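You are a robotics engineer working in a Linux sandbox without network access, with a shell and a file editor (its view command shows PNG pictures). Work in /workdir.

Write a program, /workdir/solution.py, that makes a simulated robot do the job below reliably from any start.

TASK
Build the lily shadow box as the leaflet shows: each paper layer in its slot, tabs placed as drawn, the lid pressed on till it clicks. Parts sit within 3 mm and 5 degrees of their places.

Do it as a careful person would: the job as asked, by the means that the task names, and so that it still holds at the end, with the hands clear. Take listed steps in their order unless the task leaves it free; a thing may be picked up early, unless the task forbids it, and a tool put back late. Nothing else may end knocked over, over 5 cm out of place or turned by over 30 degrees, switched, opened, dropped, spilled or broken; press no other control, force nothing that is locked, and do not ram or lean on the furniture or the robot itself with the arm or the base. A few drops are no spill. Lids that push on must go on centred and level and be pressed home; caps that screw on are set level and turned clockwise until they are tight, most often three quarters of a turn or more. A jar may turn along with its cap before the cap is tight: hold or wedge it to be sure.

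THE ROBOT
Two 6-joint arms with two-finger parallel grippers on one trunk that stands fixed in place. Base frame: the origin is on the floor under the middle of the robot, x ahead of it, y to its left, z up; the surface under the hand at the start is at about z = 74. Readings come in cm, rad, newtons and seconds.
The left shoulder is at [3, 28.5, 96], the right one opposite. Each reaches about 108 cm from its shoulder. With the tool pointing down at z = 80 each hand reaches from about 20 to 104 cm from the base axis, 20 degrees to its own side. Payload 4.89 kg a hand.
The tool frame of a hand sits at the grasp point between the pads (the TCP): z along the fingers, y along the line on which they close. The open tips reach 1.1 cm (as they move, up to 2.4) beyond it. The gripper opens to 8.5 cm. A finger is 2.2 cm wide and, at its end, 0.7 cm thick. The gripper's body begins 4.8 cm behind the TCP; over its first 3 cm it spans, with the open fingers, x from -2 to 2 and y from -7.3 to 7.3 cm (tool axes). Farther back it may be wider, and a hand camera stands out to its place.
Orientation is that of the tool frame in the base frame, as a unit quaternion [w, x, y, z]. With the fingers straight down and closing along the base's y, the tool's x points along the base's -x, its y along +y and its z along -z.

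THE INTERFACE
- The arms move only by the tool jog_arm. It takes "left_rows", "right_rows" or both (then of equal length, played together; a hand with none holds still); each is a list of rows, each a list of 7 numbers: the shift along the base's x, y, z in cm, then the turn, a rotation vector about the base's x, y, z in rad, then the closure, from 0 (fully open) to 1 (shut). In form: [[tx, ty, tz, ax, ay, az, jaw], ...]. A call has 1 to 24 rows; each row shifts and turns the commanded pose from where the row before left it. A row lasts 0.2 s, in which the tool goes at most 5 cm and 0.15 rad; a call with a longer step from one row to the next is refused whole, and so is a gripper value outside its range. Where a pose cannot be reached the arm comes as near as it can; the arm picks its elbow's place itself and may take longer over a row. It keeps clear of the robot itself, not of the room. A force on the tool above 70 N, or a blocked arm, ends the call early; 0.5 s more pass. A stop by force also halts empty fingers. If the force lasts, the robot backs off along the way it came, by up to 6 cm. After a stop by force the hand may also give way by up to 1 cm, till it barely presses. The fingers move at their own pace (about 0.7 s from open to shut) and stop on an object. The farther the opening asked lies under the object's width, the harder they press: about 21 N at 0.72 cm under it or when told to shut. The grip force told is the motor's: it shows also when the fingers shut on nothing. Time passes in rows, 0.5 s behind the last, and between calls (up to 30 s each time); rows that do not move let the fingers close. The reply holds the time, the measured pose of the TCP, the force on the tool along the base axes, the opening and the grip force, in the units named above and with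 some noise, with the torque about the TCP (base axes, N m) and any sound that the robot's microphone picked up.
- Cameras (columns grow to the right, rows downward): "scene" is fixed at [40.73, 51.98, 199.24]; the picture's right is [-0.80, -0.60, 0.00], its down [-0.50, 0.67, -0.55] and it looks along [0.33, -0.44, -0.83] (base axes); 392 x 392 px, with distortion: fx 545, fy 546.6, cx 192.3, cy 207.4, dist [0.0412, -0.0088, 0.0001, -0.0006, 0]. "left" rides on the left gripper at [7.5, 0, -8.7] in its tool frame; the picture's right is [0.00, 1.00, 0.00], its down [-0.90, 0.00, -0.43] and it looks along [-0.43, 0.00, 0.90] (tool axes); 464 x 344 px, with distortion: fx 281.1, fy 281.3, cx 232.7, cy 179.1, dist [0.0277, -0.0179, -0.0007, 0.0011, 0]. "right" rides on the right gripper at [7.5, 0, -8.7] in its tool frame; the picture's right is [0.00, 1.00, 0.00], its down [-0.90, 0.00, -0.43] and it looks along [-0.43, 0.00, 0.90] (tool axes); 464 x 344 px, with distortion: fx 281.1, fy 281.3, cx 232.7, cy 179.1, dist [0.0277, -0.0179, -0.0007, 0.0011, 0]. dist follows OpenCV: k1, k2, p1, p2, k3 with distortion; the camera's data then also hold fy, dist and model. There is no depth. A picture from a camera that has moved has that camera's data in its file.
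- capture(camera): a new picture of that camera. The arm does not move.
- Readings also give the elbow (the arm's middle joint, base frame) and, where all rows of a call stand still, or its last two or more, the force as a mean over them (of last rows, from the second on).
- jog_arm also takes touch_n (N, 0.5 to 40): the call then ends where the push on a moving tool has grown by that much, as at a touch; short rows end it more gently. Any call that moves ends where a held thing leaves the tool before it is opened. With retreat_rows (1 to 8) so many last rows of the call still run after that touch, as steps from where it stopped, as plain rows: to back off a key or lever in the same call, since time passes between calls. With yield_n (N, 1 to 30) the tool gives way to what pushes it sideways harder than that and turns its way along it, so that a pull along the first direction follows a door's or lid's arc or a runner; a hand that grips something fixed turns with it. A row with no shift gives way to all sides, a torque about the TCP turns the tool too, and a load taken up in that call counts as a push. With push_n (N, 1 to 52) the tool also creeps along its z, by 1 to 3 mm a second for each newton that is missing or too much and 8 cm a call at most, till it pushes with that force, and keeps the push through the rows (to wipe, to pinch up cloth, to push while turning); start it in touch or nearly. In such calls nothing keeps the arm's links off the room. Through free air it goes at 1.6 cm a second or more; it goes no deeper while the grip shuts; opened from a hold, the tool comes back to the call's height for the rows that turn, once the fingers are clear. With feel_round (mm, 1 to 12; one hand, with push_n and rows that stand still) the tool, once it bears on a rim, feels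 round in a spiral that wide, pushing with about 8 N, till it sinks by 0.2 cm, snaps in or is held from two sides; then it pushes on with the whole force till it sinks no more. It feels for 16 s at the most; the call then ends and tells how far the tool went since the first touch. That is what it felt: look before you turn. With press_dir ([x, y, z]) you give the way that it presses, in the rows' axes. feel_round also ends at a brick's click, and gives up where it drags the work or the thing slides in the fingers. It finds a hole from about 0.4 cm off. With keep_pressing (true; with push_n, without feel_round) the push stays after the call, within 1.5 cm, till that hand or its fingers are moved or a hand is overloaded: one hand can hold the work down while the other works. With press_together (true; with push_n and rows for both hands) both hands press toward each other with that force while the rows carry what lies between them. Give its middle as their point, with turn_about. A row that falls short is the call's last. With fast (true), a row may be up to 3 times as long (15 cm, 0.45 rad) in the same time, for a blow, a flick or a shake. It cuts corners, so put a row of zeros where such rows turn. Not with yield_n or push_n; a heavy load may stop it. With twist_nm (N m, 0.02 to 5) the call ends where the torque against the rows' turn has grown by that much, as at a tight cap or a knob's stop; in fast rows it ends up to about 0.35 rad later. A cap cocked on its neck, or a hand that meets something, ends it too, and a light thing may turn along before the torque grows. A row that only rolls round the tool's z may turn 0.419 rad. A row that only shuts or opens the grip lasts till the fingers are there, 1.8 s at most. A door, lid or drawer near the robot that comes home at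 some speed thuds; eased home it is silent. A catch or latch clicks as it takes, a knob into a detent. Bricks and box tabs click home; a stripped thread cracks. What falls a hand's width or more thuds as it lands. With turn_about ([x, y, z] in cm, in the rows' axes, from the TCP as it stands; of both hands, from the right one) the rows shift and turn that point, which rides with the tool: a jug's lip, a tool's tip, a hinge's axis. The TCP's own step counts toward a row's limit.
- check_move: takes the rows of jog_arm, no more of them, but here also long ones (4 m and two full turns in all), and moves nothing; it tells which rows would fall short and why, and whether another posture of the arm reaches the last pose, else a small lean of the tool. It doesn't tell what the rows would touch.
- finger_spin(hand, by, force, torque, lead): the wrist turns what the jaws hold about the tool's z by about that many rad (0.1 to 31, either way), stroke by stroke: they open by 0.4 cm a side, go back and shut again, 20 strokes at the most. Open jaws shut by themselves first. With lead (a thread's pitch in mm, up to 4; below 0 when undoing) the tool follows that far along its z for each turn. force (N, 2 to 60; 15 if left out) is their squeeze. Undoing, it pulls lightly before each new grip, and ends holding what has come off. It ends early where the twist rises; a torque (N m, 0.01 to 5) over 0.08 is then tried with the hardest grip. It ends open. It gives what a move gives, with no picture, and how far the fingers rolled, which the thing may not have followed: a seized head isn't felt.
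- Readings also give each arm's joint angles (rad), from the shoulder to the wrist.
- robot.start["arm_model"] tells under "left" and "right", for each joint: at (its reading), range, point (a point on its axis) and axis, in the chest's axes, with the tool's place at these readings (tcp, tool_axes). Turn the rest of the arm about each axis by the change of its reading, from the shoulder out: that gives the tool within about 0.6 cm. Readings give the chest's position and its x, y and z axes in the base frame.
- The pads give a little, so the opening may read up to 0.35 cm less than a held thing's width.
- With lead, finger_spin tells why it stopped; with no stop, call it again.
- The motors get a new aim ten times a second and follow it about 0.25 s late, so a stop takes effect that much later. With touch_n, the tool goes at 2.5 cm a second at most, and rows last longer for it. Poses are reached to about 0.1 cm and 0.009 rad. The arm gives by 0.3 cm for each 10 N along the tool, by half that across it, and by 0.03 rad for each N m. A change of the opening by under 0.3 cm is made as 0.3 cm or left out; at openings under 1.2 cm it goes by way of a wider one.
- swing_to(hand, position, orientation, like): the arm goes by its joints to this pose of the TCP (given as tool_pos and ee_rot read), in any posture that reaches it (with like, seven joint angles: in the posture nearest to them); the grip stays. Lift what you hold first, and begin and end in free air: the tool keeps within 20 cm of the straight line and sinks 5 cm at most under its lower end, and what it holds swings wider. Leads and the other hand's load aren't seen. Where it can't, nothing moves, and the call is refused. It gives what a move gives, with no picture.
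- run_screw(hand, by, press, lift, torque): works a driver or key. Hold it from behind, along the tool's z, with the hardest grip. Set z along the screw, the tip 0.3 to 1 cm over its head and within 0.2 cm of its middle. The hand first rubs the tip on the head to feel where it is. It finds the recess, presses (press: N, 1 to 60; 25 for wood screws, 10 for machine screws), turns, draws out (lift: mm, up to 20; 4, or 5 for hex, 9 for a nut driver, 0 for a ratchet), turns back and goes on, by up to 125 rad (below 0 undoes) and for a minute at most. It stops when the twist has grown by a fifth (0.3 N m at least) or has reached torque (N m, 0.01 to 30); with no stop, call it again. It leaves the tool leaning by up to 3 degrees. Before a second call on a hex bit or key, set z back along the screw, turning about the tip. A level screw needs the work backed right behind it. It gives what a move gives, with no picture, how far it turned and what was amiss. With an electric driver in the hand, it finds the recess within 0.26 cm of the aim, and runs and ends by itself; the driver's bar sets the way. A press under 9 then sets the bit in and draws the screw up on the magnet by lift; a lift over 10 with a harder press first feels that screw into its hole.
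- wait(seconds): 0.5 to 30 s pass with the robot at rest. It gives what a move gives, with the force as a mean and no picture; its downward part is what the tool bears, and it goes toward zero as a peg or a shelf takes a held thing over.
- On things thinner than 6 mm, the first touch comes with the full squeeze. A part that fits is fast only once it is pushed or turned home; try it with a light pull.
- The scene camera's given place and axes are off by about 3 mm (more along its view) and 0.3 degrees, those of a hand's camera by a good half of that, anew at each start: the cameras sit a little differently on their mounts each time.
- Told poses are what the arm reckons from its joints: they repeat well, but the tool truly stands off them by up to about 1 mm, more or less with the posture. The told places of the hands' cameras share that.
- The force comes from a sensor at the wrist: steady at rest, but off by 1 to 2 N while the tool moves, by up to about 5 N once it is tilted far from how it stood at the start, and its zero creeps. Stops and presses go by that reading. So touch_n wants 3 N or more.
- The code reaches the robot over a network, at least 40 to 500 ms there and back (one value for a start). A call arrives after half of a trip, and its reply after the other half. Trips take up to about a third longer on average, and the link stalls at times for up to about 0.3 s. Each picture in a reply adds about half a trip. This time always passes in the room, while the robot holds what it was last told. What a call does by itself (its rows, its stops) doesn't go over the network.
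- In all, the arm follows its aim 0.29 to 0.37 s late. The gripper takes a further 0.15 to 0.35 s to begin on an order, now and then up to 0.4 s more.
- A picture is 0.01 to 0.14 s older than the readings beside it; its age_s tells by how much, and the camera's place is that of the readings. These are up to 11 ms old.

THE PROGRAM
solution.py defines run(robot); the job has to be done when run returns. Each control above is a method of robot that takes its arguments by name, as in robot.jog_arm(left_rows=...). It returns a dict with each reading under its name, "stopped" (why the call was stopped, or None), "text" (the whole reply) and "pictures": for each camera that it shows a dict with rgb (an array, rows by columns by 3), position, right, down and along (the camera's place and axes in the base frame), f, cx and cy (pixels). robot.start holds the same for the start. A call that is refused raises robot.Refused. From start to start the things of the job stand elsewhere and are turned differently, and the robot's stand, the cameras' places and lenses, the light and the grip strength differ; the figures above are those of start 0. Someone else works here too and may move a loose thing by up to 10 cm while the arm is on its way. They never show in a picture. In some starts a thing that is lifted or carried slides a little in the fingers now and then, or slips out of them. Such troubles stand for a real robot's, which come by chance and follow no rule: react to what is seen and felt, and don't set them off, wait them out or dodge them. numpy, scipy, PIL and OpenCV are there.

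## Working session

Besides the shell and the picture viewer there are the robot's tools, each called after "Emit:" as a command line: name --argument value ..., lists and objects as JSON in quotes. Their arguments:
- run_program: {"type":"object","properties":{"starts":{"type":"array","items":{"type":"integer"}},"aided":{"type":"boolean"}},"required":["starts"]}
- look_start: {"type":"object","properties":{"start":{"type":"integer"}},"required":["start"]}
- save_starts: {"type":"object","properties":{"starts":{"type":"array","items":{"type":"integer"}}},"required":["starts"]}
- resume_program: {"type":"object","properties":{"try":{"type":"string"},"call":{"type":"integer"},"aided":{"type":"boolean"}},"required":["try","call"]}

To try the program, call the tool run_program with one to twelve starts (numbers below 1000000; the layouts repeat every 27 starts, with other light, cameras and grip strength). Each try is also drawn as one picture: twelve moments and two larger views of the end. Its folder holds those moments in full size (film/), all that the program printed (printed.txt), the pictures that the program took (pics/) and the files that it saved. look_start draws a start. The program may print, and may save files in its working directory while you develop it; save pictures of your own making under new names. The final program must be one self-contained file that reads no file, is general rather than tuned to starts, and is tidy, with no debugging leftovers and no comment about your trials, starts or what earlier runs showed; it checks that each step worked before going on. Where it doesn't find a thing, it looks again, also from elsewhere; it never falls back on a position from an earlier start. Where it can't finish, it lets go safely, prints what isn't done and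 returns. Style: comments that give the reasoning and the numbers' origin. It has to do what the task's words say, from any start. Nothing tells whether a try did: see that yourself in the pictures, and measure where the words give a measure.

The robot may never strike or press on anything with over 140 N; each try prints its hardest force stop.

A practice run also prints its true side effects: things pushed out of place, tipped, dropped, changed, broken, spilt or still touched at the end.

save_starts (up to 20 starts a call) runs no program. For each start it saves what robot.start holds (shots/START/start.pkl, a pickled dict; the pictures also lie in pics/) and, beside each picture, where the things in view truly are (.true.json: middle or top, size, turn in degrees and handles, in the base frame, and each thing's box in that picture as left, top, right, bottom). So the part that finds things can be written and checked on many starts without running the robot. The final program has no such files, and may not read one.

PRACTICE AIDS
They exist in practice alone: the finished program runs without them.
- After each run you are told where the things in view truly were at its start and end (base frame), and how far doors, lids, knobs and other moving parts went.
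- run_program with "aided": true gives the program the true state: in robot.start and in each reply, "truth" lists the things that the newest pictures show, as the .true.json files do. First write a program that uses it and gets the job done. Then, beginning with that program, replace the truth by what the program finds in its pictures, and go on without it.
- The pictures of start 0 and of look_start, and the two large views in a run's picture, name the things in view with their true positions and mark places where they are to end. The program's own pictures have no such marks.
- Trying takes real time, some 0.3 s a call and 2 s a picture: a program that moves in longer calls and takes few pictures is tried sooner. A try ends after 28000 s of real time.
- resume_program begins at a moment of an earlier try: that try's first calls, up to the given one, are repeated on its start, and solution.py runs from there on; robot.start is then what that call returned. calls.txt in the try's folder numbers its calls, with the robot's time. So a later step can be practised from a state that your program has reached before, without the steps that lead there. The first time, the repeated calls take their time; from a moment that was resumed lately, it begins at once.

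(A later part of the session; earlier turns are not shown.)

```bash
cd /workdir; cat src/10_geometry.py src/20_shapes.py src/40_arm.py
```

```text
import contextlib
import functools
import itertools
from collections import namedtuple

import cv2
import numpy as np
from scipy.ndimage import gaussian_filter
from scipy.optimize import linear_sum_assignment
from scipy.spatial.transform import Rotation

# ----------------------------------------------------------------------------------------------
# Poses are 4x4 matrices in cm; angles are in rad.
# ----------------------------------------------------------------------------------------------
X, Y, Z = np.eye(3)


def unit(v):
    return np.asarray(v, float) / np.linalg.norm(v)


def pose(position=(0, 0, 0), turn=(0, 0, 0)):
    """Pose from a position and a rotation vector."""
    T = np.eye(4)
    T[:3, :3] = Rotation.from_rotvec(turn).as_matrix()
    T[:3, 3] = position
    return T


def frame(position, x, z):
    """Pose with the given z axis and its x axis as near as possible to the given one."""
    z = unit(z)
    x = unit(x - z * np.dot(x, z))
    T = np.eye(4)
    T[:3] = np.column_stack([x, np.cross(z, x), z, position])
    return T


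def shifted(T, by):
    """The pose moved along the base axes."""
    return pose(by) @ T


def inverse(T):
    return np.linalg.inv(T)


def apply(T, points):
    return np.asarray(points, float) @ T[:3, :3].T + T[:3, 3]


def step(A, B):
    """Shift and rotation vector, in base axes, that lead from pose A to pose B."""
    return B[:3, 3] - A[:3, 3], Rotation.from_matrix(B[:3, :3] @ A[:3, :3].T).as_rotvec()


def gap(A, B):
    """Distance and angle between two poses."""
    shift, turn = step(A, B)
    return np.linalg.norm(shift), np.linalg.norm(turn)


def yaw_of(T):
    return np.arctan2(T[1, 0], T[0, 0])


def wrap(angle):
    return (angle + np.pi) % (2 * np.pi) - np.pi


def all_of(*axes):
    """All combinations of the axes' values, one a row."""
    return np.stack(np.meshgrid(*axes, indexing="ij"), -1).reshape(-1, len(axes)).astype(float)


# ----------------------------------------------------------------------------------------------
# The kit. Sizes (cm) are measured from close pictures of the parts.
# Box, lid and rack: origin under the middle, z up, x along the layers, front (window) toward -y.
# Layer: origin over the middle at the height of the tab's top, x to the right, y up, z to the front.
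# ----------------------------------------------------------------------------------------------
TABLE_Z = 74.0
WORK_DEPTH = 95.0       # the leaflet stands farther away than this
BOX_HALF, BOX_INNER, BOX_HEIGHT, BOX_FLOOR = (7.51, 4.41), (6.71, 3.8), 12.8, 1.0
BAND_HALF, BAND_Z = (7.85, 4.75), (11.4, 12.0)      # the wooden band on which the lid comes to rest
WINDOW_HALF, WINDOW_BOTTOM = 5.9, 1.8
SLOT_PITCH = 0.9
LID_HALF, LID_HEIGHT, LID_WALL, HANDLE_HALF, HANDLE_TOP = (7.85, 4.75), 3.4, 0.3, (3.0, 0.7), 5.8
RACK_HALF, RACK_PLATE, RACK_PITCH, RAIL_HALF, RAIL_TOP, RAIL_WALL = (7.5, 11.5), 0.8, 6.0, (7.2, 0.74), 2.2, 0.4
LAYER_HALF, LAYER_HEIGHT, LAYER_THICK, BAR, TAB_HALF, TAB_HEIGHT = 6.6, 13.6, 0.4, 0.9, 1.2, 1.8

# Steps 2 to 9 of the leaflet: from the back wall to the window, each with the place of its tab
# as seen through the window.
TABS = {"cream": 4.2, "blue": 1.4, "teal": -1.4, "pink": -4.2,
        "red": 4.2, "yellow": 1.4, "green": -1.4, "black": -4.2}
# Rectangles (x from, x to, y from, y to), mirrored in x, that cover the thin picture in each frame.
PICTURES = {"cream": [(0, 5.7, -12.7, -2.7)],
            "blue": [(0, 5.7, -12.7, -7.0)],
            "teal": [(1.8, 5.7, -12.2, -6.0), (1.8, 3.4, -6.0, -3.8)],
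            "pink": [(0, 1.6, -7.5, -2.7), (0, 4.7, -10.5, -7.5)],
            "red": [(0, 4.7, -8.3, -5.0), (0, 1.6, -12.7, -8.3)],
            "yellow": [(0, 2.3, -10.0, -5.5), (0, 0.2, -12.7, -10.0)],
            "green": [(1.4, 5.4, -12.7, -8.8)],
            "black": [(2.8, 5.7, -5.4, -2.7), (2.8, 5.7, -12.7, -10.0)]}
UPRIGHT = frame((0, 0, 0), X, -Y)       # a layer that stands in box or rack, facing the front
FACINGS = np.eye(4), pose(turn=np.pi * Y)

# Colours relative to the table's, which takes out light and white balance:
# log(red / green), log(blue / green), green.
COLOURS = {"table": (0.0, 0.0, 0.9), "white": (-0.13, 0.15, 1.45), "wood": (0.06, -0.22, 1.15),
           "cream": (-0.11, 0.0, 1.5), "black": (-0.1, 0.2, 0.33), "yellow": (0.0, -0.8, 1.35),
           "pink": (0.15, 0.29, 1.2), "red": (1.0, 0.5, 0.4), "blue": (-0.45, 0.48, 0.85),
           "teal": (-0.9, 0.07, 0.75), "green": (-0.55, -0.6, 0.85)}


def cuboid(half, z):
    return np.array([-half[0], -half[1], z[0]]), np.array([half[0], half[1], z[1]])


def outline(half, spacing):
    """Points along a rectangle round the origin."""
    xs, ys = (np.linspace(-h, h, int(2 * h / spacing) + 2) for h in half)
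    return [(x, y) for x in xs for y in (ys[0], ys[-1])] + [(x, y) for x in (xs[0], xs[-1]) for y in ys[1:-1]]


def grid(half, spacing):
    """Points that fill a rectangle round the origin."""
    return list(itertools.product(*(np.linspace(-h, h, int(2 * h / spacing) + 2) for h in half)))


def walls(half, thick, z):
    """Four cuboids, inside a rectangle round the origin."""
    return [np.sort([[*corner, z[0]], [*(corner - 2 * t * half - n * thick), z[1]]], axis=0)
            for n, t in ((X[:2], Y[:2]), (-X[:2], Y[:2]), (Y[:2], X[:2]), (-Y[:2], X[:2]))
            for corner in [(n + t) * half]]


def skin(solids, spacing):
    """Points on the faces of cuboids."""
    points = []
    for low, high in solids:
        block = np.stack(np.meshgrid(*(np.linspace(a, b, int((b - a) / spacing) + 2) for a, b in zip(low, high))), -1)
        points.append(block[((block == low) | (block == high)).any(axis=-1)])
    return np.concatenate(points)


class Shape:
    """What is known of a part: the cuboids that it is made of (pieces), fewer that do for hiding
    things (solids), edges to fit, and colour marks (point, colour, weight) for the coarse search."""

    def __init__(self):
        self.pieces, self.solids, self.marks = [], [], []
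        self.edges = np.zeros((0, 4, 3))        # point, direction, normal of face 1 and of face 2
        self.cues, self.creases = np.array([], str), np.array([], bool)

    def points(self):
        return skin(self.pieces, 0.5)

    def middle(self):
        return (self.points.min(axis=0) + self.points.max(axis=0)) / 2

    def add_edge(self, a, b, face1, face2, cue, crease=False):
        """The cue names the image feature that is higher on face 1 than beyond the edge. A crease
        shows whenever face 1 does; other edges are used only where they are the part's outline."""
        a, b = np.array(a, float), np.array(b, float)
        length = np.linalg.norm(b - a)
        spots = np.linspace(0.3, length - 0.3, max(int(length / 0.4), 1))
        rows = [(a + unit(b - a) * s, unit(b - a), face1, face2) for s in spots]
        self.edges = np.concatenate([self.edges, rows])
        self.cues = np.append(self.cues, [cue] * len(rows))
        self.creases = np.append(self.creases, [crease] * len(rows))

    def add_solid(self, low, high, cue=None, skip=()):
        """A cuboid and, with a cue, its edges except those of the faces whose normals are in skip."""
        self.solids.append((np.array(low, float), np.array(high, float)))
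        if cue is None:
            return
        for i, j, k in ((0, 1, 2), (0, 2, 1), (1, 2, 0)):
            for si, sj in itertools.product((-1, 1), repeat=2):
                faces = si * np.eye(3)[i], sj * np.eye(3)[j]
                if high[k] - low[k] < 1 or any(f @ s > 0 for f in faces for s in skip):
                    continue
                a = np.where(faces[0] + faces[1] > 0, high, low)
                self.add_edge(a, a + np.eye(3)[k] * (high[k] - low[k]), *faces, cue)

    def add_marks(self, points, z, colour, weight):
        self.marks += [(np.array([x, y, z]), colour, weight / len(points)) for x, y in points]


def sides(half, z):
    """Ends and outward normal of the four sides of a level rectangle."""
    for n, t in ((X, Y), (-X, Y), (Y, X), (-Y, X)):
        middle, along = n * [*half, 0] + z * Z, t * [*half, 0]
        yield middle - along, middle + along, n


def box_shape():
    s = Shape()
    (x, y), (xi, yi), top = BOX_HALF, BOX_INNER, BOX_HEIGHT
    sides_of_box = walls(BOX_HALF, np.subtract(BOX_HALF, BOX_INNER), (0, top))
    s.pieces = sides_of_box + walls(BAND_HALF, 0.3, BAND_Z)
    s.solids = sides_of_box + [cuboid(BAND_HALF, BAND_Z)]
    for a, b, n in sides(BOX_HALF, top):
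        s.add_edge(a, b, Z, n, "light")
    for a, b, n in sides(BOX_INNER, top):
        s.add_edge(a, b, Z, -n, "light", crease=True)
    for a, b, n in sides(BOX_HALF, BAND_Z[1]):
        s.add_edge(a, b, n, -Z, "cold", crease=True)
    for a, b, n in sides(BOX_HALF, 0):
        s.add_edge(a, b, n, -Z, "light", crease=True)
    for sx, sy in itertools.product((-1, 1), repeat=2):
        s.add_edge((sx * x, sy * y, 0.5), (sx * x, sy * y, BAND_Z[0] - 0.5), sx * X, sy * Y, "light")
    # A bright ring at the rim's height, darker on both sides of it, over walls that hide the table.
    s.add_marks(outline(((x + xi) / 2, (y + yi) / 2), 1.0), top, "light", 2.0)
    s.add_marks(outline((x + 0.7, y + 0.7), 1.0), top, "light", -1.0)
    s.add_marks(outline((xi - 0.6, yi - 0.6), 1.0), top, "light", -1.0)
    s.add_marks(outline(BOX_INNER, 3.0), 6.0, "table", -0.3)
    return s


def lid_shape():
    s = Shape()
    s.add_solid(*cuboid(LID_HALF, (0, LID_HEIGHT)), "light")
    s.add_solid(*cuboid(HANDLE_HALF, (LID_HEIGHT, HANDLE_TOP)))
    s.pieces = walls(LID_HALF, LID_WALL, (0, LID_HEIGHT)) + [cuboid(LID_HALF, (LID_HEIGHT - 0.4, LID_HEIGHT)), s.solids[1]]
    s.add_marks(outline(np.subtract(LID_HALF, 0.7), 1.0), LID_HEIGHT, "white", 1.0)
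    s.add_marks(outline(np.add(LID_HALF, 0.7), 1.0), LID_HEIGHT, "white", -0.8)
    s.add_marks(grid(np.subtract(HANDLE_HALF, 0.4), 0.6), HANDLE_TOP, "wood", 0.6)
    return s


def layer_shape(name):
    s = Shape()
    half, tab = LAYER_THICK / 2, TABS[name]
    s.add_solid((-LAYER_HALF, -LAYER_HEIGHT, -half), (LAYER_HALF, -TAB_HEIGHT, half), name)
    s.add_solid((tab - TAB_HALF, -TAB_HEIGHT, -half), (tab + TAB_HALF, 0, half), name, skip=[-Y])
    middle, reach = (LAYER_HEIGHT + TAB_HEIGHT) / 2, (LAYER_HEIGHT - TAB_HEIGHT) / 2
    s.pieces = [bar - middle * Y for bar in walls((LAYER_HALF, reach), BAR, (-half, half))] + [s.solids[1]]
    s.pieces += [np.sort([[sign * x0, y0, -0.05], [sign * x1, y1, 0.05]], axis=0)
                 for x0, x1, y0, y1 in PICTURES[name] for sign in (1, -1)]
    for inset, weight in ((BAR / 2, 1.0), (-0.5, -1.0)):    # on the frame, and beside it
        ring = outline((LAYER_HALF - inset, reach - inset), 1.0)
        s.add_marks([(x, y - middle) for x, y in ring], 0, name, weight)
    for side, weight in ((1, 0.2), (-1, -0.2)):             # the tab tells front from back
        s.add_marks([(side * tab + x, y - TAB_HEIGHT / 2) for x, y in grid((0.8, 0.5), 0.8)], 0, name, weight)
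    window = np.subtract(grid((LAYER_HALF - 1.6, reach - 1.6), 1.6), (0, middle))
    outside = np.min([np.max([x0 - abs(window[:, 0]), abs(window[:, 0]) - x1, y0 - window[:, 1], window[:, 1] - y1], axis=0)
                      for x0, x1, y0, y1 in PICTURES[name]], axis=0)
    s.add_marks(window[outside < 0], 0, name, 0.3)          # the picture tells up from down
    s.add_marks(window[outside > 0.3], 0, name, -0.3)
    return s


LAYERS = {name: layer_shape(name) for name in TABS}


def in_rack(place):
    """Pose of a layer in the rack's frame; places count from the front."""
    return pose((0, (place - 1.5) * RACK_PITCH, RACK_PLATE + LAYER_HEIGHT)) @ UPRIGHT


def in_box(name):
    """Pose of a layer that is home, in the box's frame."""
    slot = list(TABS).index(name)
    return pose((0, (3.5 - slot) * SLOT_PITCH, BOX_FLOOR + LAYER_HEIGHT)) @ UPRIGHT


def rack_shape(filled):
    """A rack with layers in these places."""
    s = Shape()
    s.add_solid(*cuboid(RACK_HALF, (0, RACK_PLATE)))
    s.pieces = s.solids[:1]
    for a, b, n in sides(RACK_HALF, RACK_PLATE):
        s.add_edge(a, b, Z, n, "warm", crease=True)
    for place in range(4):
        along = in_rack(place)[1, 3] * Y
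        s.add_solid(*np.add(cuboid(RAIL_HALF, (RACK_PLATE, RAIL_TOP)), along))
        s.pieces += [wall + along for wall in walls(RAIL_HALF, RAIL_WALL, (RACK_PLATE, RAIL_TOP))]
        for a, b, n in sides(RAIL_HALF, RAIL_TOP):
            s.add_edge(a + along, b + along, Z, n, "light", crease=True)
    s.add_marks(outline(np.subtract(RACK_HALF, 0.7), 1.5), RACK_PLATE, "wood", 1.0)
    s.add_marks(outline(np.add(RACK_HALF, 0.8), 1.5), RACK_PLATE, "wood", -1.0)
    for place in filled:
        y, top = in_rack(place)[1, 3], RACK_PLATE + LAYER_HEIGHT - TAB_HEIGHT
        bar = np.linspace(-6, 6, 9)
        s.add_marks([(x, y) for x in bar], top - 0.4, "paper", 0.4)
        s.add_marks([(x, y + dy) for x in bar for dy in (-1.5, 1.5)], top + 0.6, "paper", -0.2)
        s.add_marks([(x, y) for x in (-6.15, 6.15)], top - 4, "paper", 0.15)
    return s


# ----------------------------------------------------------------------------------------------
# The arms. Link lengths are those of robot.start["arm_model"]; the two arms mirror each other.
# ----------------------------------------------------------------------------------------------
SIDE = {"left": 1.0, "right": -1.0}
ARM_BASE, UPPER_ARM, FOREARM, WRIST_ASIDE, WRIST_LINK, TOOL_LENGTH = (6.0, 42.0, 96.0), 42.5, 39.2, 13.4, 10.0, 24.2
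WRIST_RADIUS = 6.5
ROLL_LIMIT = 2.95       # the last joint ends at 3.05
FULL_OPEN = 8.5
CAMERA = frame((7.5, 0, -8.7), Y, (-0.43, 0, 0.90))     # a hand's camera in its tool frame
CLEAR_Z = 96.0          # an empty hand at this height passes 5 cm over the tabs

Posture = namedtuple("Posture", "spare roll joints")


class Trouble(Exception):
    """Something that keeps the job from going on."""


class Lost(Exception):
    """A thing has left the fingers, or it is no longer known how it lies in them."""


def posture(hand, T):
    """For tool poses, elbow up: the reach to spare (cm, below 0 if out of reach), the last joint's
    angle, and where the three joints of the wrist are."""
    side, z = SIDE[hand], T[..., :3, 2]
    wrist = T[..., :3, 3] - TOOL_LENGTH * z
    wx, wy, wz = np.moveaxis(wrist - np.multiply(ARM_BASE, (1, side, 1)), -1, 0)
    out = np.sqrt(np.maximum(wx ** 2 + wy ** 2 - WRIST_ASIDE ** 2, 1e-6))
    heading = np.arctan2(wy, wx) + side * np.arctan2(WRIST_ASIDE, out)
    c, s = np.cos(heading), np.sin(heading)
    # The wrist's link is square to the tool and lies in the arm's plane.
    pitch = np.arctan2(z[..., 0] * c + z[..., 1] * s, -z[..., 2])
    link = np.stack([np.cos(pitch) * c, np.cos(pitch) * s, np.sin(pitch)], -1)
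    span = np.hypot(out - WRIST_LINK * np.cos(pitch), wz - WRIST_LINK * np.sin(pitch))
    roll = -side * np.arctan2((link * T[..., :3, 1]).sum(-1), -(link * T[..., :3, 0]).sum(-1))
    inner = wrist - WRIST_LINK * link
    joints = np.stack([wrist, inner, inner + side * WRIST_ASIDE * np.stack([-s, c, 0 * c], -1)], -2)
    return Posture(UPPER_ARM + FOREARM - span, roll, joints)


def spare_reach(hand, T):
    """The reach to spare at tool poses; -99 where the wrist can't roll that far."""
    spare, roll, _ = posture(hand, np.asarray(T))
    return np.where(np.abs(roll) < ROLL_LIMIT, spare, -99)


def toward_shoulder(hand, point):
    return unit([*(np.multiply(ARM_BASE, (1, SIDE[hand], 1)) - point)[:2], 0])


def raised(hand, T, height=0):
    """The pose at that height at least, drawn toward the shoulder as far as the reach needs."""
    T = shifted(T, max(height - T[2, 3], 0) * Z)
    inward = toward_shoulder(hand, T[:3, 3])
    for _ in range(80):
        if posture(hand, T).spare < 0.3:
            T = shifted(T, 0.5 * inward)
    return T


def line(hand, start, goal, shift, turn):
    """Poses along a straight line, eased at both ends. The last joint is run from its angle at the
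    start to that at the goal, so the wrist never tries to roll through its stop."""
    side, rolls = SIDE[hand], [posture(hand, T).roll for T in (start, goal)]
    bare = [T @ pose(turn=side * roll * Z) for T, roll in zip((start, goal), rolls)]
    way, swing = step(*bare)
    angle = np.linalg.norm(swing) + abs(rolls[1] - rolls[0])
    count = int(1.25 * max(np.linalg.norm(way) / shift, angle / turn)) + 1
    poses = []
    for t in np.linspace(0, 1, count + 1)[1:]:
        t = 0.5 * t + 0.5 * t * t * (3 - 2 * t)
        T = pose(turn=t * swing) @ bare[0] @ pose(turn=-side * (rolls[0] + t * (rolls[1] - rolls[0])) * Z)
        T[:3, 3] = start[:3, 3] + t * way
        poses.append(T)
    return poses


def backed(T, by):
    """The tool's pose drawn back along its fingers."""
    return T @ pose((0, 0, -by))


def lean(T):
    """Angle between a tool and straight down."""
    return np.arccos(np.clip(-T[..., 2, 2], -1, 1))


def looking(hand, eye, target):
    """Tool pose from which the camera looks at the target, with the fingers above it. The camera is
    at eye, or as much nearer to the shoulder as the reach needs."""
    eyes = eye + np.arange(50)[:, None] * toward_shoulder(hand, eye)
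    poses = np.array([frame(eye, Y, target - eye) @ inverse(CAMERA) for eye in eyes])
    return poses[np.argmax(posture(hand, poses).spare > 0.3)]


class Arm:
    def __init__(self, rig, name):
        self.rig, self.name, self.side = rig, name, SIDE[name]
        self.camera, self.closure = Camera(), 0.0
        self.load = self.grip = None        # the part that it carries, and how it holds that

    @property
    def T(self):
        w, x, y, z = self.rig.reply[self.name + "_ee_rot"]
        return pose(self.rig.reply[self.name + "_tool_pos"], Rotation.from_quat([x, y, z, w]).as_rotvec())

    @property
    def width(self):
        return self.rig.reply[self.name + "_grip_width"]

    @property
    def force(self):
        return np.array(self.rig.reply[self.name + "_contact_force"])

    @property
    def other(self):
        return next(arm for arm in self.rig.arms.values() if arm is not self)

    @property
    def load_pose(self):
        return self.T @ inverse(self.grip.T)

    def look(self, goal=None, height=CLEAR_Z):
        """A picture from where the hand is, or from the goal."""
        if goal is not None:
            self.travel(goal, height)
        picture = self.rig.robot.capture(camera=self.name)["pictures"][self.name]
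        return View(picture, self.camera, [(arm.T, arm.width) for arm in self.rig.arms.values()])

    def jog(self, rows, **options):
        """Play rows of shift and turn; returns why they were stopped, or None."""
        rows = [[*map(float, row), self.closure] for row in rows]
        for first in range(0, len(rows), 24):
            stopped = self.rig.call("jog_arm", **{self.name + "_rows": rows[first:first + 24]}, **options)["stopped"]
            if stopped and "left the tool" in stopped and (self.load or self.other.load):
                raise Lost
            if stopped:
                return stopped
        return None

    def follow(self, poses, **options):
        """Go through the poses, one a row, and come to rest. Returns why the arm was stopped, or None."""
        poses = [self.T, *poses, poses[-1]]
        return self.jog([np.concatenate(step(a, b)) for a, b in zip(poses, poses[1:])], **options)

    def move(self, *goals, shift=4.5, turn=0.14, **options):
        """Go in straight lines through the goals, by at most `shift` cm and `turn` rad a row."""
        poses = [self.T]
        for goal in goals:
            poses += line(self.name, poses[-1], goal, shift, turn)
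        return self.follow(poses[1:], **options)

    def travel(self, goal, height=CLEAR_Z, **options):
        """Up to the height, across, and down to the goal. Returns why the arm was stopped, or None."""
        over = [raised(self.name, T, height) for T in (self.T, goal) if T[2, 3] < height - 0.2]
        return self.move(*over, goal, **options)

    def park(self):
        """Out of the other arm's way and the cameras' view. A load stays over the table."""
        goal = frame((72 if self.load else 52, 42 * self.side, 110), -X, -Z)
        if gap(self.T, goal)[0] > 1:
            self.travel(goal, 107 if self.load else CLEAR_Z)

    def set_opening(self, width):
        closure = float(np.clip(1 - width / FULL_OPEN, 0, 1))
        if closure != self.closure:
            self.closure = closure
            self.jog(np.zeros((1, 6)))
            self.jog(np.zeros((2, 6)))

    def grasp(self, part, grip):
        """Feel the way to the grip and shut on the part; if that fails, back off again."""
        back, opening, goal = self.T, FULL_OPEN * (1 - self.closure), part.T @ grip.T
        for _ in range(2):      # the force sensor's noise can pass for a touch
            if gap(self.T, goal)[0] > 0.15:
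                self.move(backed(goal, -0.1), shift=1, touch_n=6)
        if gap(self.T, goal)[0] < 0.4:
            self.set_opening(0)
            if abs(self.width - grip.thickness) < 0.15 + 0.05 * grip.thickness:
                return True
            self.set_opening(opening)
        self.move(back, shift=2)
        return False

    @property
    def dropped(self):
        return self.load is not None and self.width < 0.4 * self.grip.thickness

    def release(self, play=1.6, back=5):
        """Open by so much, and draw the fingers off what they held."""
        self.load = self.grip = None
        self.set_opening(self.width + play)
        self.move(raised(self.name, backed(self.T, back)), shift=2)


class Rig:
    """The robot with its latest readings."""

    def __init__(self, robot):
        self.robot, self.reply = robot, robot.start
        self.arms = {name: Arm(self, name) for name in SIDE}

    def call(self, control, **arguments):
        self.reply = getattr(self.robot, control)(**arguments)
        return self.reply
```

```bash
cd /workdir; cat src/45_grips.py
```

```text
# ----------------------------------------------------------------------------------------------
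# Ways to hold things. A grip is the tool's pose in the frame of the thing, the thickness between
# the pads, its drawback as a cost, and whether the part can be built in with it.
# ----------------------------------------------------------------------------------------------
Grip = namedtuple("Grip", "T thickness drawback working", defaults=[False])
Pick = namedtuple("Pick", "cost hand grip")
PAD_HALF = 1.1
PLAY = 1.8              # the fingers come to a grip this much wider than its thickness
STEEPEST = 1.35         # a tool that leans more brings the wrist down to the table
AWKWARD = 9             # a pick that costs more needs a steep lean or several hand-overs
RIM_RISE = BOX_HEIGHT - BOX_FLOOR       # a layer this far above home has its foot level with the rim


def edge_grips(point, along, inward, depth, thickness, drawback, tilts=(0,), working=False):
    """Grips over an edge. The tool comes in along `inward`, leaning to both sides along the edge by
    the tilts, till a corner of its pads is `depth` past the point. The camera is on either side."""
    grips = []
    for tilt, sign in itertools.product(sorted({*tilts, *np.negative(tilts)}), (1, -1)):
        z = inward * np.cos(tilt) + along * np.sin(tilt)
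        tip = point + (depth - PAD_HALF * abs(np.sin(tilt))) * inward
        T = frame(tip - tip_reach(thickness) * z, sign * along, z)
        grips.append(Grip(T, thickness, drawback + 3 * abs(tilt), working))
    return grips


def tab_grips(name, depth=1.3, drawback=0, tilts=(0,)):
    """By the tab's faces, the tips 0.5 cm over the frame, 0.3 cm aside to clear the tab that went in
    before. First comes the one with the camera on the tab's side, which sees down the layer's edge."""
    along = np.sign(TABS[name]) * X
    grips = edge_grips((TABS[name] - 0.3) * X, along, -Y, depth, LAYER_THICK, drawback, tilts, working=True)
    return [grip._replace(drawback=grip.drawback + (grip.T[:3, 0] @ along < 0)) for grip in grips]


def layer_grips(name):
    """By the tab; else by the faces round the rim or, as it lies flat, across the tab or a bar of the
    frame, with the tips past the layer or on the table."""
    grips = tab_grips(name, tilts=(0, 0.25)) + tab_grips(name, 0.8, 2)
    middle, half = (LAYER_HEIGHT + TAB_HEIGHT) / 2 * Y, (LAYER_HALF, (LAYER_HEIGHT - TAB_HEIGHT) / 2)
    bars = [(np.array([TABS[name], -0.4, 0]), Y, 2 * TAB_HALF)]
    for a, b, n in sides(half, 0):
        for spot in np.linspace(a, b, 9)[1:-1] - middle:
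            for depth, drawback in ((1.6, 2), (1.1, 4)):
                grips += edge_grips(spot, unit(b - a), -n, depth, LAYER_THICK, drawback, (0, 0.3, 0.6, 0.9))
            bars.append((spot - n * BAR / 2, unit(b - a), BAR))
    for (spot, along, width), face in itertools.product(bars, (Z, -Z)):
        for depth, drawback, tilts in ((0.9, 2.5, (0, 0.3, 0.6)), (0.37, 3, (0, 0.25))):
            grips += edge_grips(spot + face * LAYER_THICK / 2, along, -face, depth, width, drawback, tilts)
    return grips


def lid_grips():
    """By the handle from above; else by the handle in other ways, by a wall, or across the body."""
    top, (length, width) = HANDLE_TOP * Z, HANDLE_HALF
    grips = edge_grips(top, X, -Z, 1.9, 2 * width, 0, working=True) + edge_grips(top, X, -Z, 1.9, 2 * width, 2, (0.4, 0.8))
    for side in (Y, -Y):
        grips += edge_grips(top - 0.7 * Z + width * side, Z, -side, 1.6, 2 * length, 3, (0, 0.4))
    for a, b, n in sides(LID_HALF, 0):
        for spot in np.linspace(a, b, 7)[2:-2]:
            grips += edge_grips(spot - n * LID_WALL / 2, unit(b - a), Z, 1.7, LID_WALL, 2, (0, 0.45, 0.9))
            grips += edge_grips(spot + LID_HEIGHT / 2 * Z, unit(b - a), -n, 1.7, LID_HEIGHT, 3, (0, 0.45))
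    return grips


def box_grips():
    """On a long wall, across its band. Off the middle the box hangs askew, and a leaning tool, which
    adds reach, is nearer to other things."""
    thick = BAND_HALF[1] - BOX_INNER[1]
    return [grip._replace(drawback=abs(x) + 3 * grip.drawback) for x in (0, 3, -3) for sign in (1, -1)
            for grip in edge_grips(np.array([x, sign * (BOX_INNER[1] + thick / 2), np.mean(BAND_Z)]),
                                   X, -Z, 2.0, thick, 0, (0, 0.3, 0.6))]


def rack_grips():
    """On the ends of the rails, from the side so that the hand clears the layers."""
    return [grip._replace(drawback=abs(place - 1.5)) for place in range(4) for x in (6, -6)
            for grip in edge_grips(np.array([x, in_rack(place)[1, 3], RAIL_TOP]), X, -Z, 1.15, 2 * RAIL_HALF[1], 0, [0.9])
            if grip.T[0, 2] * x < 0 < grip.T[2, 0]]


class Part(Body):
    """A layer or the lid, with its poses in the finished box and the grips that its shape leaves room for."""

    def __init__(self, name, shape, T, homes, grips):
        super().__init__(shape, T, ON_TABLE)
        self.name, self.homes = name, homes
        self.grips = [grip for grip in grips if distance(reaching(grip), grip.T, shape.points) > 0]

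    def __str__(self):
        return self.name + " layer" * (self.name in TABS)


def reaching(grip):
    """The space that a gripper sweeps as it comes to a grip and shuts, in its tool frame there."""
    solids = gripper_solids(grip.thickness + PLAY)
    solids[0, 0, 1], solids[1, 1, 1] = grip.thickness / 2 + 0.1, -grip.thickness / 2 - 0.1
    solids[:, 0, 2] -= 6
    return solids


def distances(solids, T, points):
    """How far the points are from cuboids given in the frame T: below 0 inside, 3 cm at the most."""
    low, high = np.moveaxis(np.asarray(solids, np.float32), 1, 0)
    points, out = apply(inverse(T), points).astype(np.float32), np.full(len(points), 3.0)
    near = ((points > low.min(axis=0) - 3) & (points < high.max(axis=0) + 3)).all(axis=1)
    beyond = [np.maximum(low[:, k, None] - points[near, k], points[near, k] - high[:, k, None]) for k in range(3)]
    out[near] = np.max(beyond, axis=0).min(axis=0, initial=3)
    return out


def distance(solids, T, points):
    return distances(solids, T, points).min(initial=3)


def clearance(solids, T, points, floor=TABLE_Z):
    """Least distance from cuboids given in the frame T to the points and to the table's level."""
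    lowest = (np.asarray(solids) * T[2, :3]).min(axis=1).sum(axis=1).min() + T[2, 3]
    return min(distance(solids, T, points), lowest - floor)


def arm_clearance(hand, solids, T, points, floor=TABLE_Z):
    """The same for a gripper with its wrist."""
    joints = posture(hand, T).joints
    wrist = min(np.linalg.norm(points - joints[:, None], axis=2).min(), joints[:, 2].min() - TABLE_Z)
    return min(clearance(solids, T, points, floor), wrist - WRIST_RADIUS)


@functools.cache
def gripper_skin(width):
    return skin(gripper_solids(width), 1.0)


def can_follow(first, second):
    """Whether a second hand can take its grip on a part while the first has one. Both must come
    from above, so they can't face each other."""
    return (first.T[:3, 2] @ second.T[:3, 2] > np.cos(2.1) and gap(first.T, second.T)[0] > 5
            and distance(reaching(second), second.T, apply(first.T, gripper_skin(first.thickness + PLAY))) > 1.5)


def detour(part, hand, grip, works):
    """The cost of the hand-overs, none, one or more, that lead from a grip to one that works."""
    if works(hand, grip):
        return 0
    other = next(name for name in SIDE if name != hand)
    return 3 if any(works(other, g) and can_follow(grip, g) for g in part.grips) else 7


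def plan_pick(part, hands, works, points, failed=()):
    """The cheapest way to pick up a part as it lies, keeping off the points and, if it can be, away
    from the tool poses that failed. works(hand, grip) tells whether no hand-over has to follow."""
    options, best = [], Pick(np.inf, None, None)
    poses = part.T @ np.array([grip.T for grip in part.grips])
    floor = min(TABLE_Z, part.points[:, 2].min())       # it may dip over the table's edge
    for hand in hands:
        spares = np.min([spare_reach(hand, T) for T in (poses, backed(poses, 6), shifted(poses, 3 * Z))], axis=0)
        for grip, T, spare in zip(part.grips, poses, spares):
            if spare > 0.5 and lean(T) < STEEPEST:
                again = sum(gap(T, old)[0] < 2.5 and gap(T, old)[1] < 0.4 for old in failed)
                cost = grip.drawback + 2 * lean(T) + 10 * max(lean(T) - 1, 0) + 0.4 * max(6 - spare, 0) + 5 * again
                options.append(Pick(cost - 0.02 * SIDE[hand] * T[1, 3], hand, grip))
    for cost, hand, grip in sorted(options, key=lambda option: option.cost):
        T, solids = part.T @ grip.T, reaching(grip)
        if cost < best.cost and clearance(solids, T, points, floor) > -0.4:
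            # The tips may just touch what the part lies on; all the rest needs room, also on its way down.
            # Failing that, a brush will do: the hand feels its way, and the layers have play.
            solids[:2, 1, 2] -= 0.6
            room = min(arm_clearance(hand, solids, U, points, floor)
                       for U in [T, *(raised(hand, shifted(backed(T, 6), rise * Z)) for rise in (2, 5, 9, 14))])
            cost += 5 * max(1.2 - room, 0) + 10 * (room < 0.1) + detour(part, hand, grip, works)
            if room > -0.3 and cost < best.cost:
                best = Pick(cost, hand, grip)
    return best


def plan_rake(part, hands, points, table):
    """Ways to draw a lying part along by shut finger tips that press on it near its rim:
    [(hand, tool pose, shift)], first those to free places near the robot."""
    if abs(part.T[2, 2]) < 0.7:
        return []
    low, high = part.shape.solids[0]
    centre, options = apply(part.T, (low + high) / 2), []
    solids = gripper_solids(0)
    solids[:2, 1, 2] -= 1
    for side in outline((0.42, 0.42), 0.5):
        spot = apply(part.T, (low + high) / 2 + (high - low) * (*side, np.copysign(0.5, part.T[2, 2])))
        way = 8 * unit((spot - centre) * (1, 1, 0))
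        rub = sum((distances(part.shape.pieces, shifted(part.T, t * way + 0.1 * Z), points) < 0).sum() for t in (0.3, 0.6, 1))
        for hand, tilt, sign in itertools.product(hands, (0, 0.35, 0.7), (1, -1)):
            away = -toward_shoulder(hand, spot)
            z = away * np.sin(tilt) - Z * np.cos(tilt)
            T = frame(spot + 0.7 * np.sin(tilt) * (Z + away) - tip_reach(0) * z, sign * np.cross(Z, away), z)
            poses = [shifted(T, by) for by in (4 * Z, 0 * Z, way / 2, way)]
            if (spare_reach(hand, poses).min() > 1 and over_table(centre + 1.8 * way, table)
                    and min(arm_clearance(hand, solids, U, points) for U in poses) > 0.5):
                options.append((way[0] + 0.1 * rub + tilt - 0.02 * SIDE[hand] * spot[1], (hand, T, way)))
                break
    return [rake for _, rake in sorted(options, key=lambda option: option[0])]


def plan_lift(hand, part, grip, points):
    """The first move with a part that was just gripped: out of a slot, from under something or, by a
    swing about its lowest edge, out of another layer's window. It rubs little on the points, and the
    rise after it hooks none."""
    start, solids = part.T @ grip.T, gripper_solids(grip.thickness)
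    top = start[2, 3] + max(points[:, 2].max() - part.points[:, 2].min(), 6)
    points = points[np.linalg.norm(points[:, :2] - part.middle[:2], axis=1) < 18]
    foot = part.points[part.points[:, 2] < part.points[:, 2].min() + 0.3].mean(axis=0)
    axis = unit(np.cross(part.middle - foot, Z) + 1e-6 * X)
    ways = [Z, *part.T[:3, :3].T, *-part.T[:3, :3].T, -start[:3, 2]]
    ways += [unit([np.cos(a), np.sin(a), rise]) for a in np.arange(8) * np.pi / 4 for rise in (0.25, 1)]

    def gaps(T):
        return np.minimum(distances(part.shape.pieces, T @ inverse(grip.T), points), distances(solids, T, points))

    def rub(a, b, stride, margin):
        return stride * sum((np.maximum(margin - gaps(T), 0) ** 2).sum() for T in line(hand, a, b, stride, stride / 8))

    def moved(move):
        return pose(foot + move[:3], move[3:]) @ shifted(start, -foot)

    def better(best, move):
        cost = 0.1 * np.linalg.norm(move[:3] - 2.5 * Z) + np.linalg.norm(move[3:])
        if cost < best[0] and move[2] > 0.2 and spare_reach(hand, moved(move)) > 0.3:
            cost += rub(moved(move), raised(hand, moved(move), top), 0.6, 0.7)
            if cost < best[0]:
                cost += 30 * rub(start, moved(move), 0.35, touching)
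                return min(best, (cost, move), key=lambda option: option[0])
        return best

    # The fits are off by a few millimetres, so what seems to touch the part already may seem to pass through it.
    touching = np.where(np.minimum(gaps(start), distances(part.shape.solids, part.T, points)) < 0.3, -1, 0.05)
    best, rng = (np.inf, np.append(2.5 * Z, 0 * Z)), np.random.default_rng(0)
    for swing, length, way in itertools.product((0, 0.25, 0.5), (2.5, 5, 1, 8), [way for way in ways if way[2] > 0.2]):
        best = better(best, np.append(length * way, swing * axis))
    for stride in np.geomspace(1, 0.3, 200):
        if best[0] > 2:
            best = better(best, best[1] + stride * rng.normal(0, (1, 1, 1, 0.1, 0.1, 0.1)))
    log('  lift cost %.1f'%best[0],best[1])
    return moved(best[1])


def plan_hand_over(giver, works, points, table):
    """Where to hold out the giver's load, and the other hand's grip on it. The two tools form a V
    over the back of the work place, with each wrist on its own side."""
    part, held, taker = giver.load, giver.grip, giver.other
    turns = np.tile(np.eye(4), (3000, 1, 1))
    turns[:, :3, :3] = Rotation.from_quat(np.random.default_rng(0).normal(size=(len(turns), 4))).as_matrix()
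    places = np.concatenate([shifted(turns @ pose(-part.shape.middle), (x, 0, 101)) for x in table[0] + np.array([13, 20])])

    def cost(arm, poses):
        spare, roll, joints = posture(arm.name, poses)
        able = (spare > 2) & (np.abs(roll) < 2.7) & (lean(poses) < 1.15) & (arm.side * joints[:, 0, 1] > 12)
        return np.where(able, 2 * lean(poses) ** 2 + 0.3 * np.maximum(6 - spare, 0) - 0.1 * poses[:, 0, 3], np.inf)

    costs = cost(giver, places @ held.T)
    places, costs = places[np.isfinite(costs)], costs[np.isfinite(costs)]
    grips = [g for g in part.grips if g.drawback < 4 and g.thickness != BAR and can_follow(held, g)]
    options = []
    for grip in grips:
        total = costs + np.maximum(*(cost(taker, backed(places @ grip.T, by)) for by in (0, 12)))
        total += grip.drawback + 2 * detour(part, taker.name, grip, works)
        options += [(total[k], places[k], grip) for k in np.argsort(total)[:5] if np.isfinite(total[k])]
    for _, T, grip in sorted(options, key=lambda option: option[0]):
        if all(arm_clearance(arm.name, reaching(g), T @ g.T, points) > 2 for arm, g in ((giver, held), (taker, grip))):
            return T, grip
    raise Lost
```

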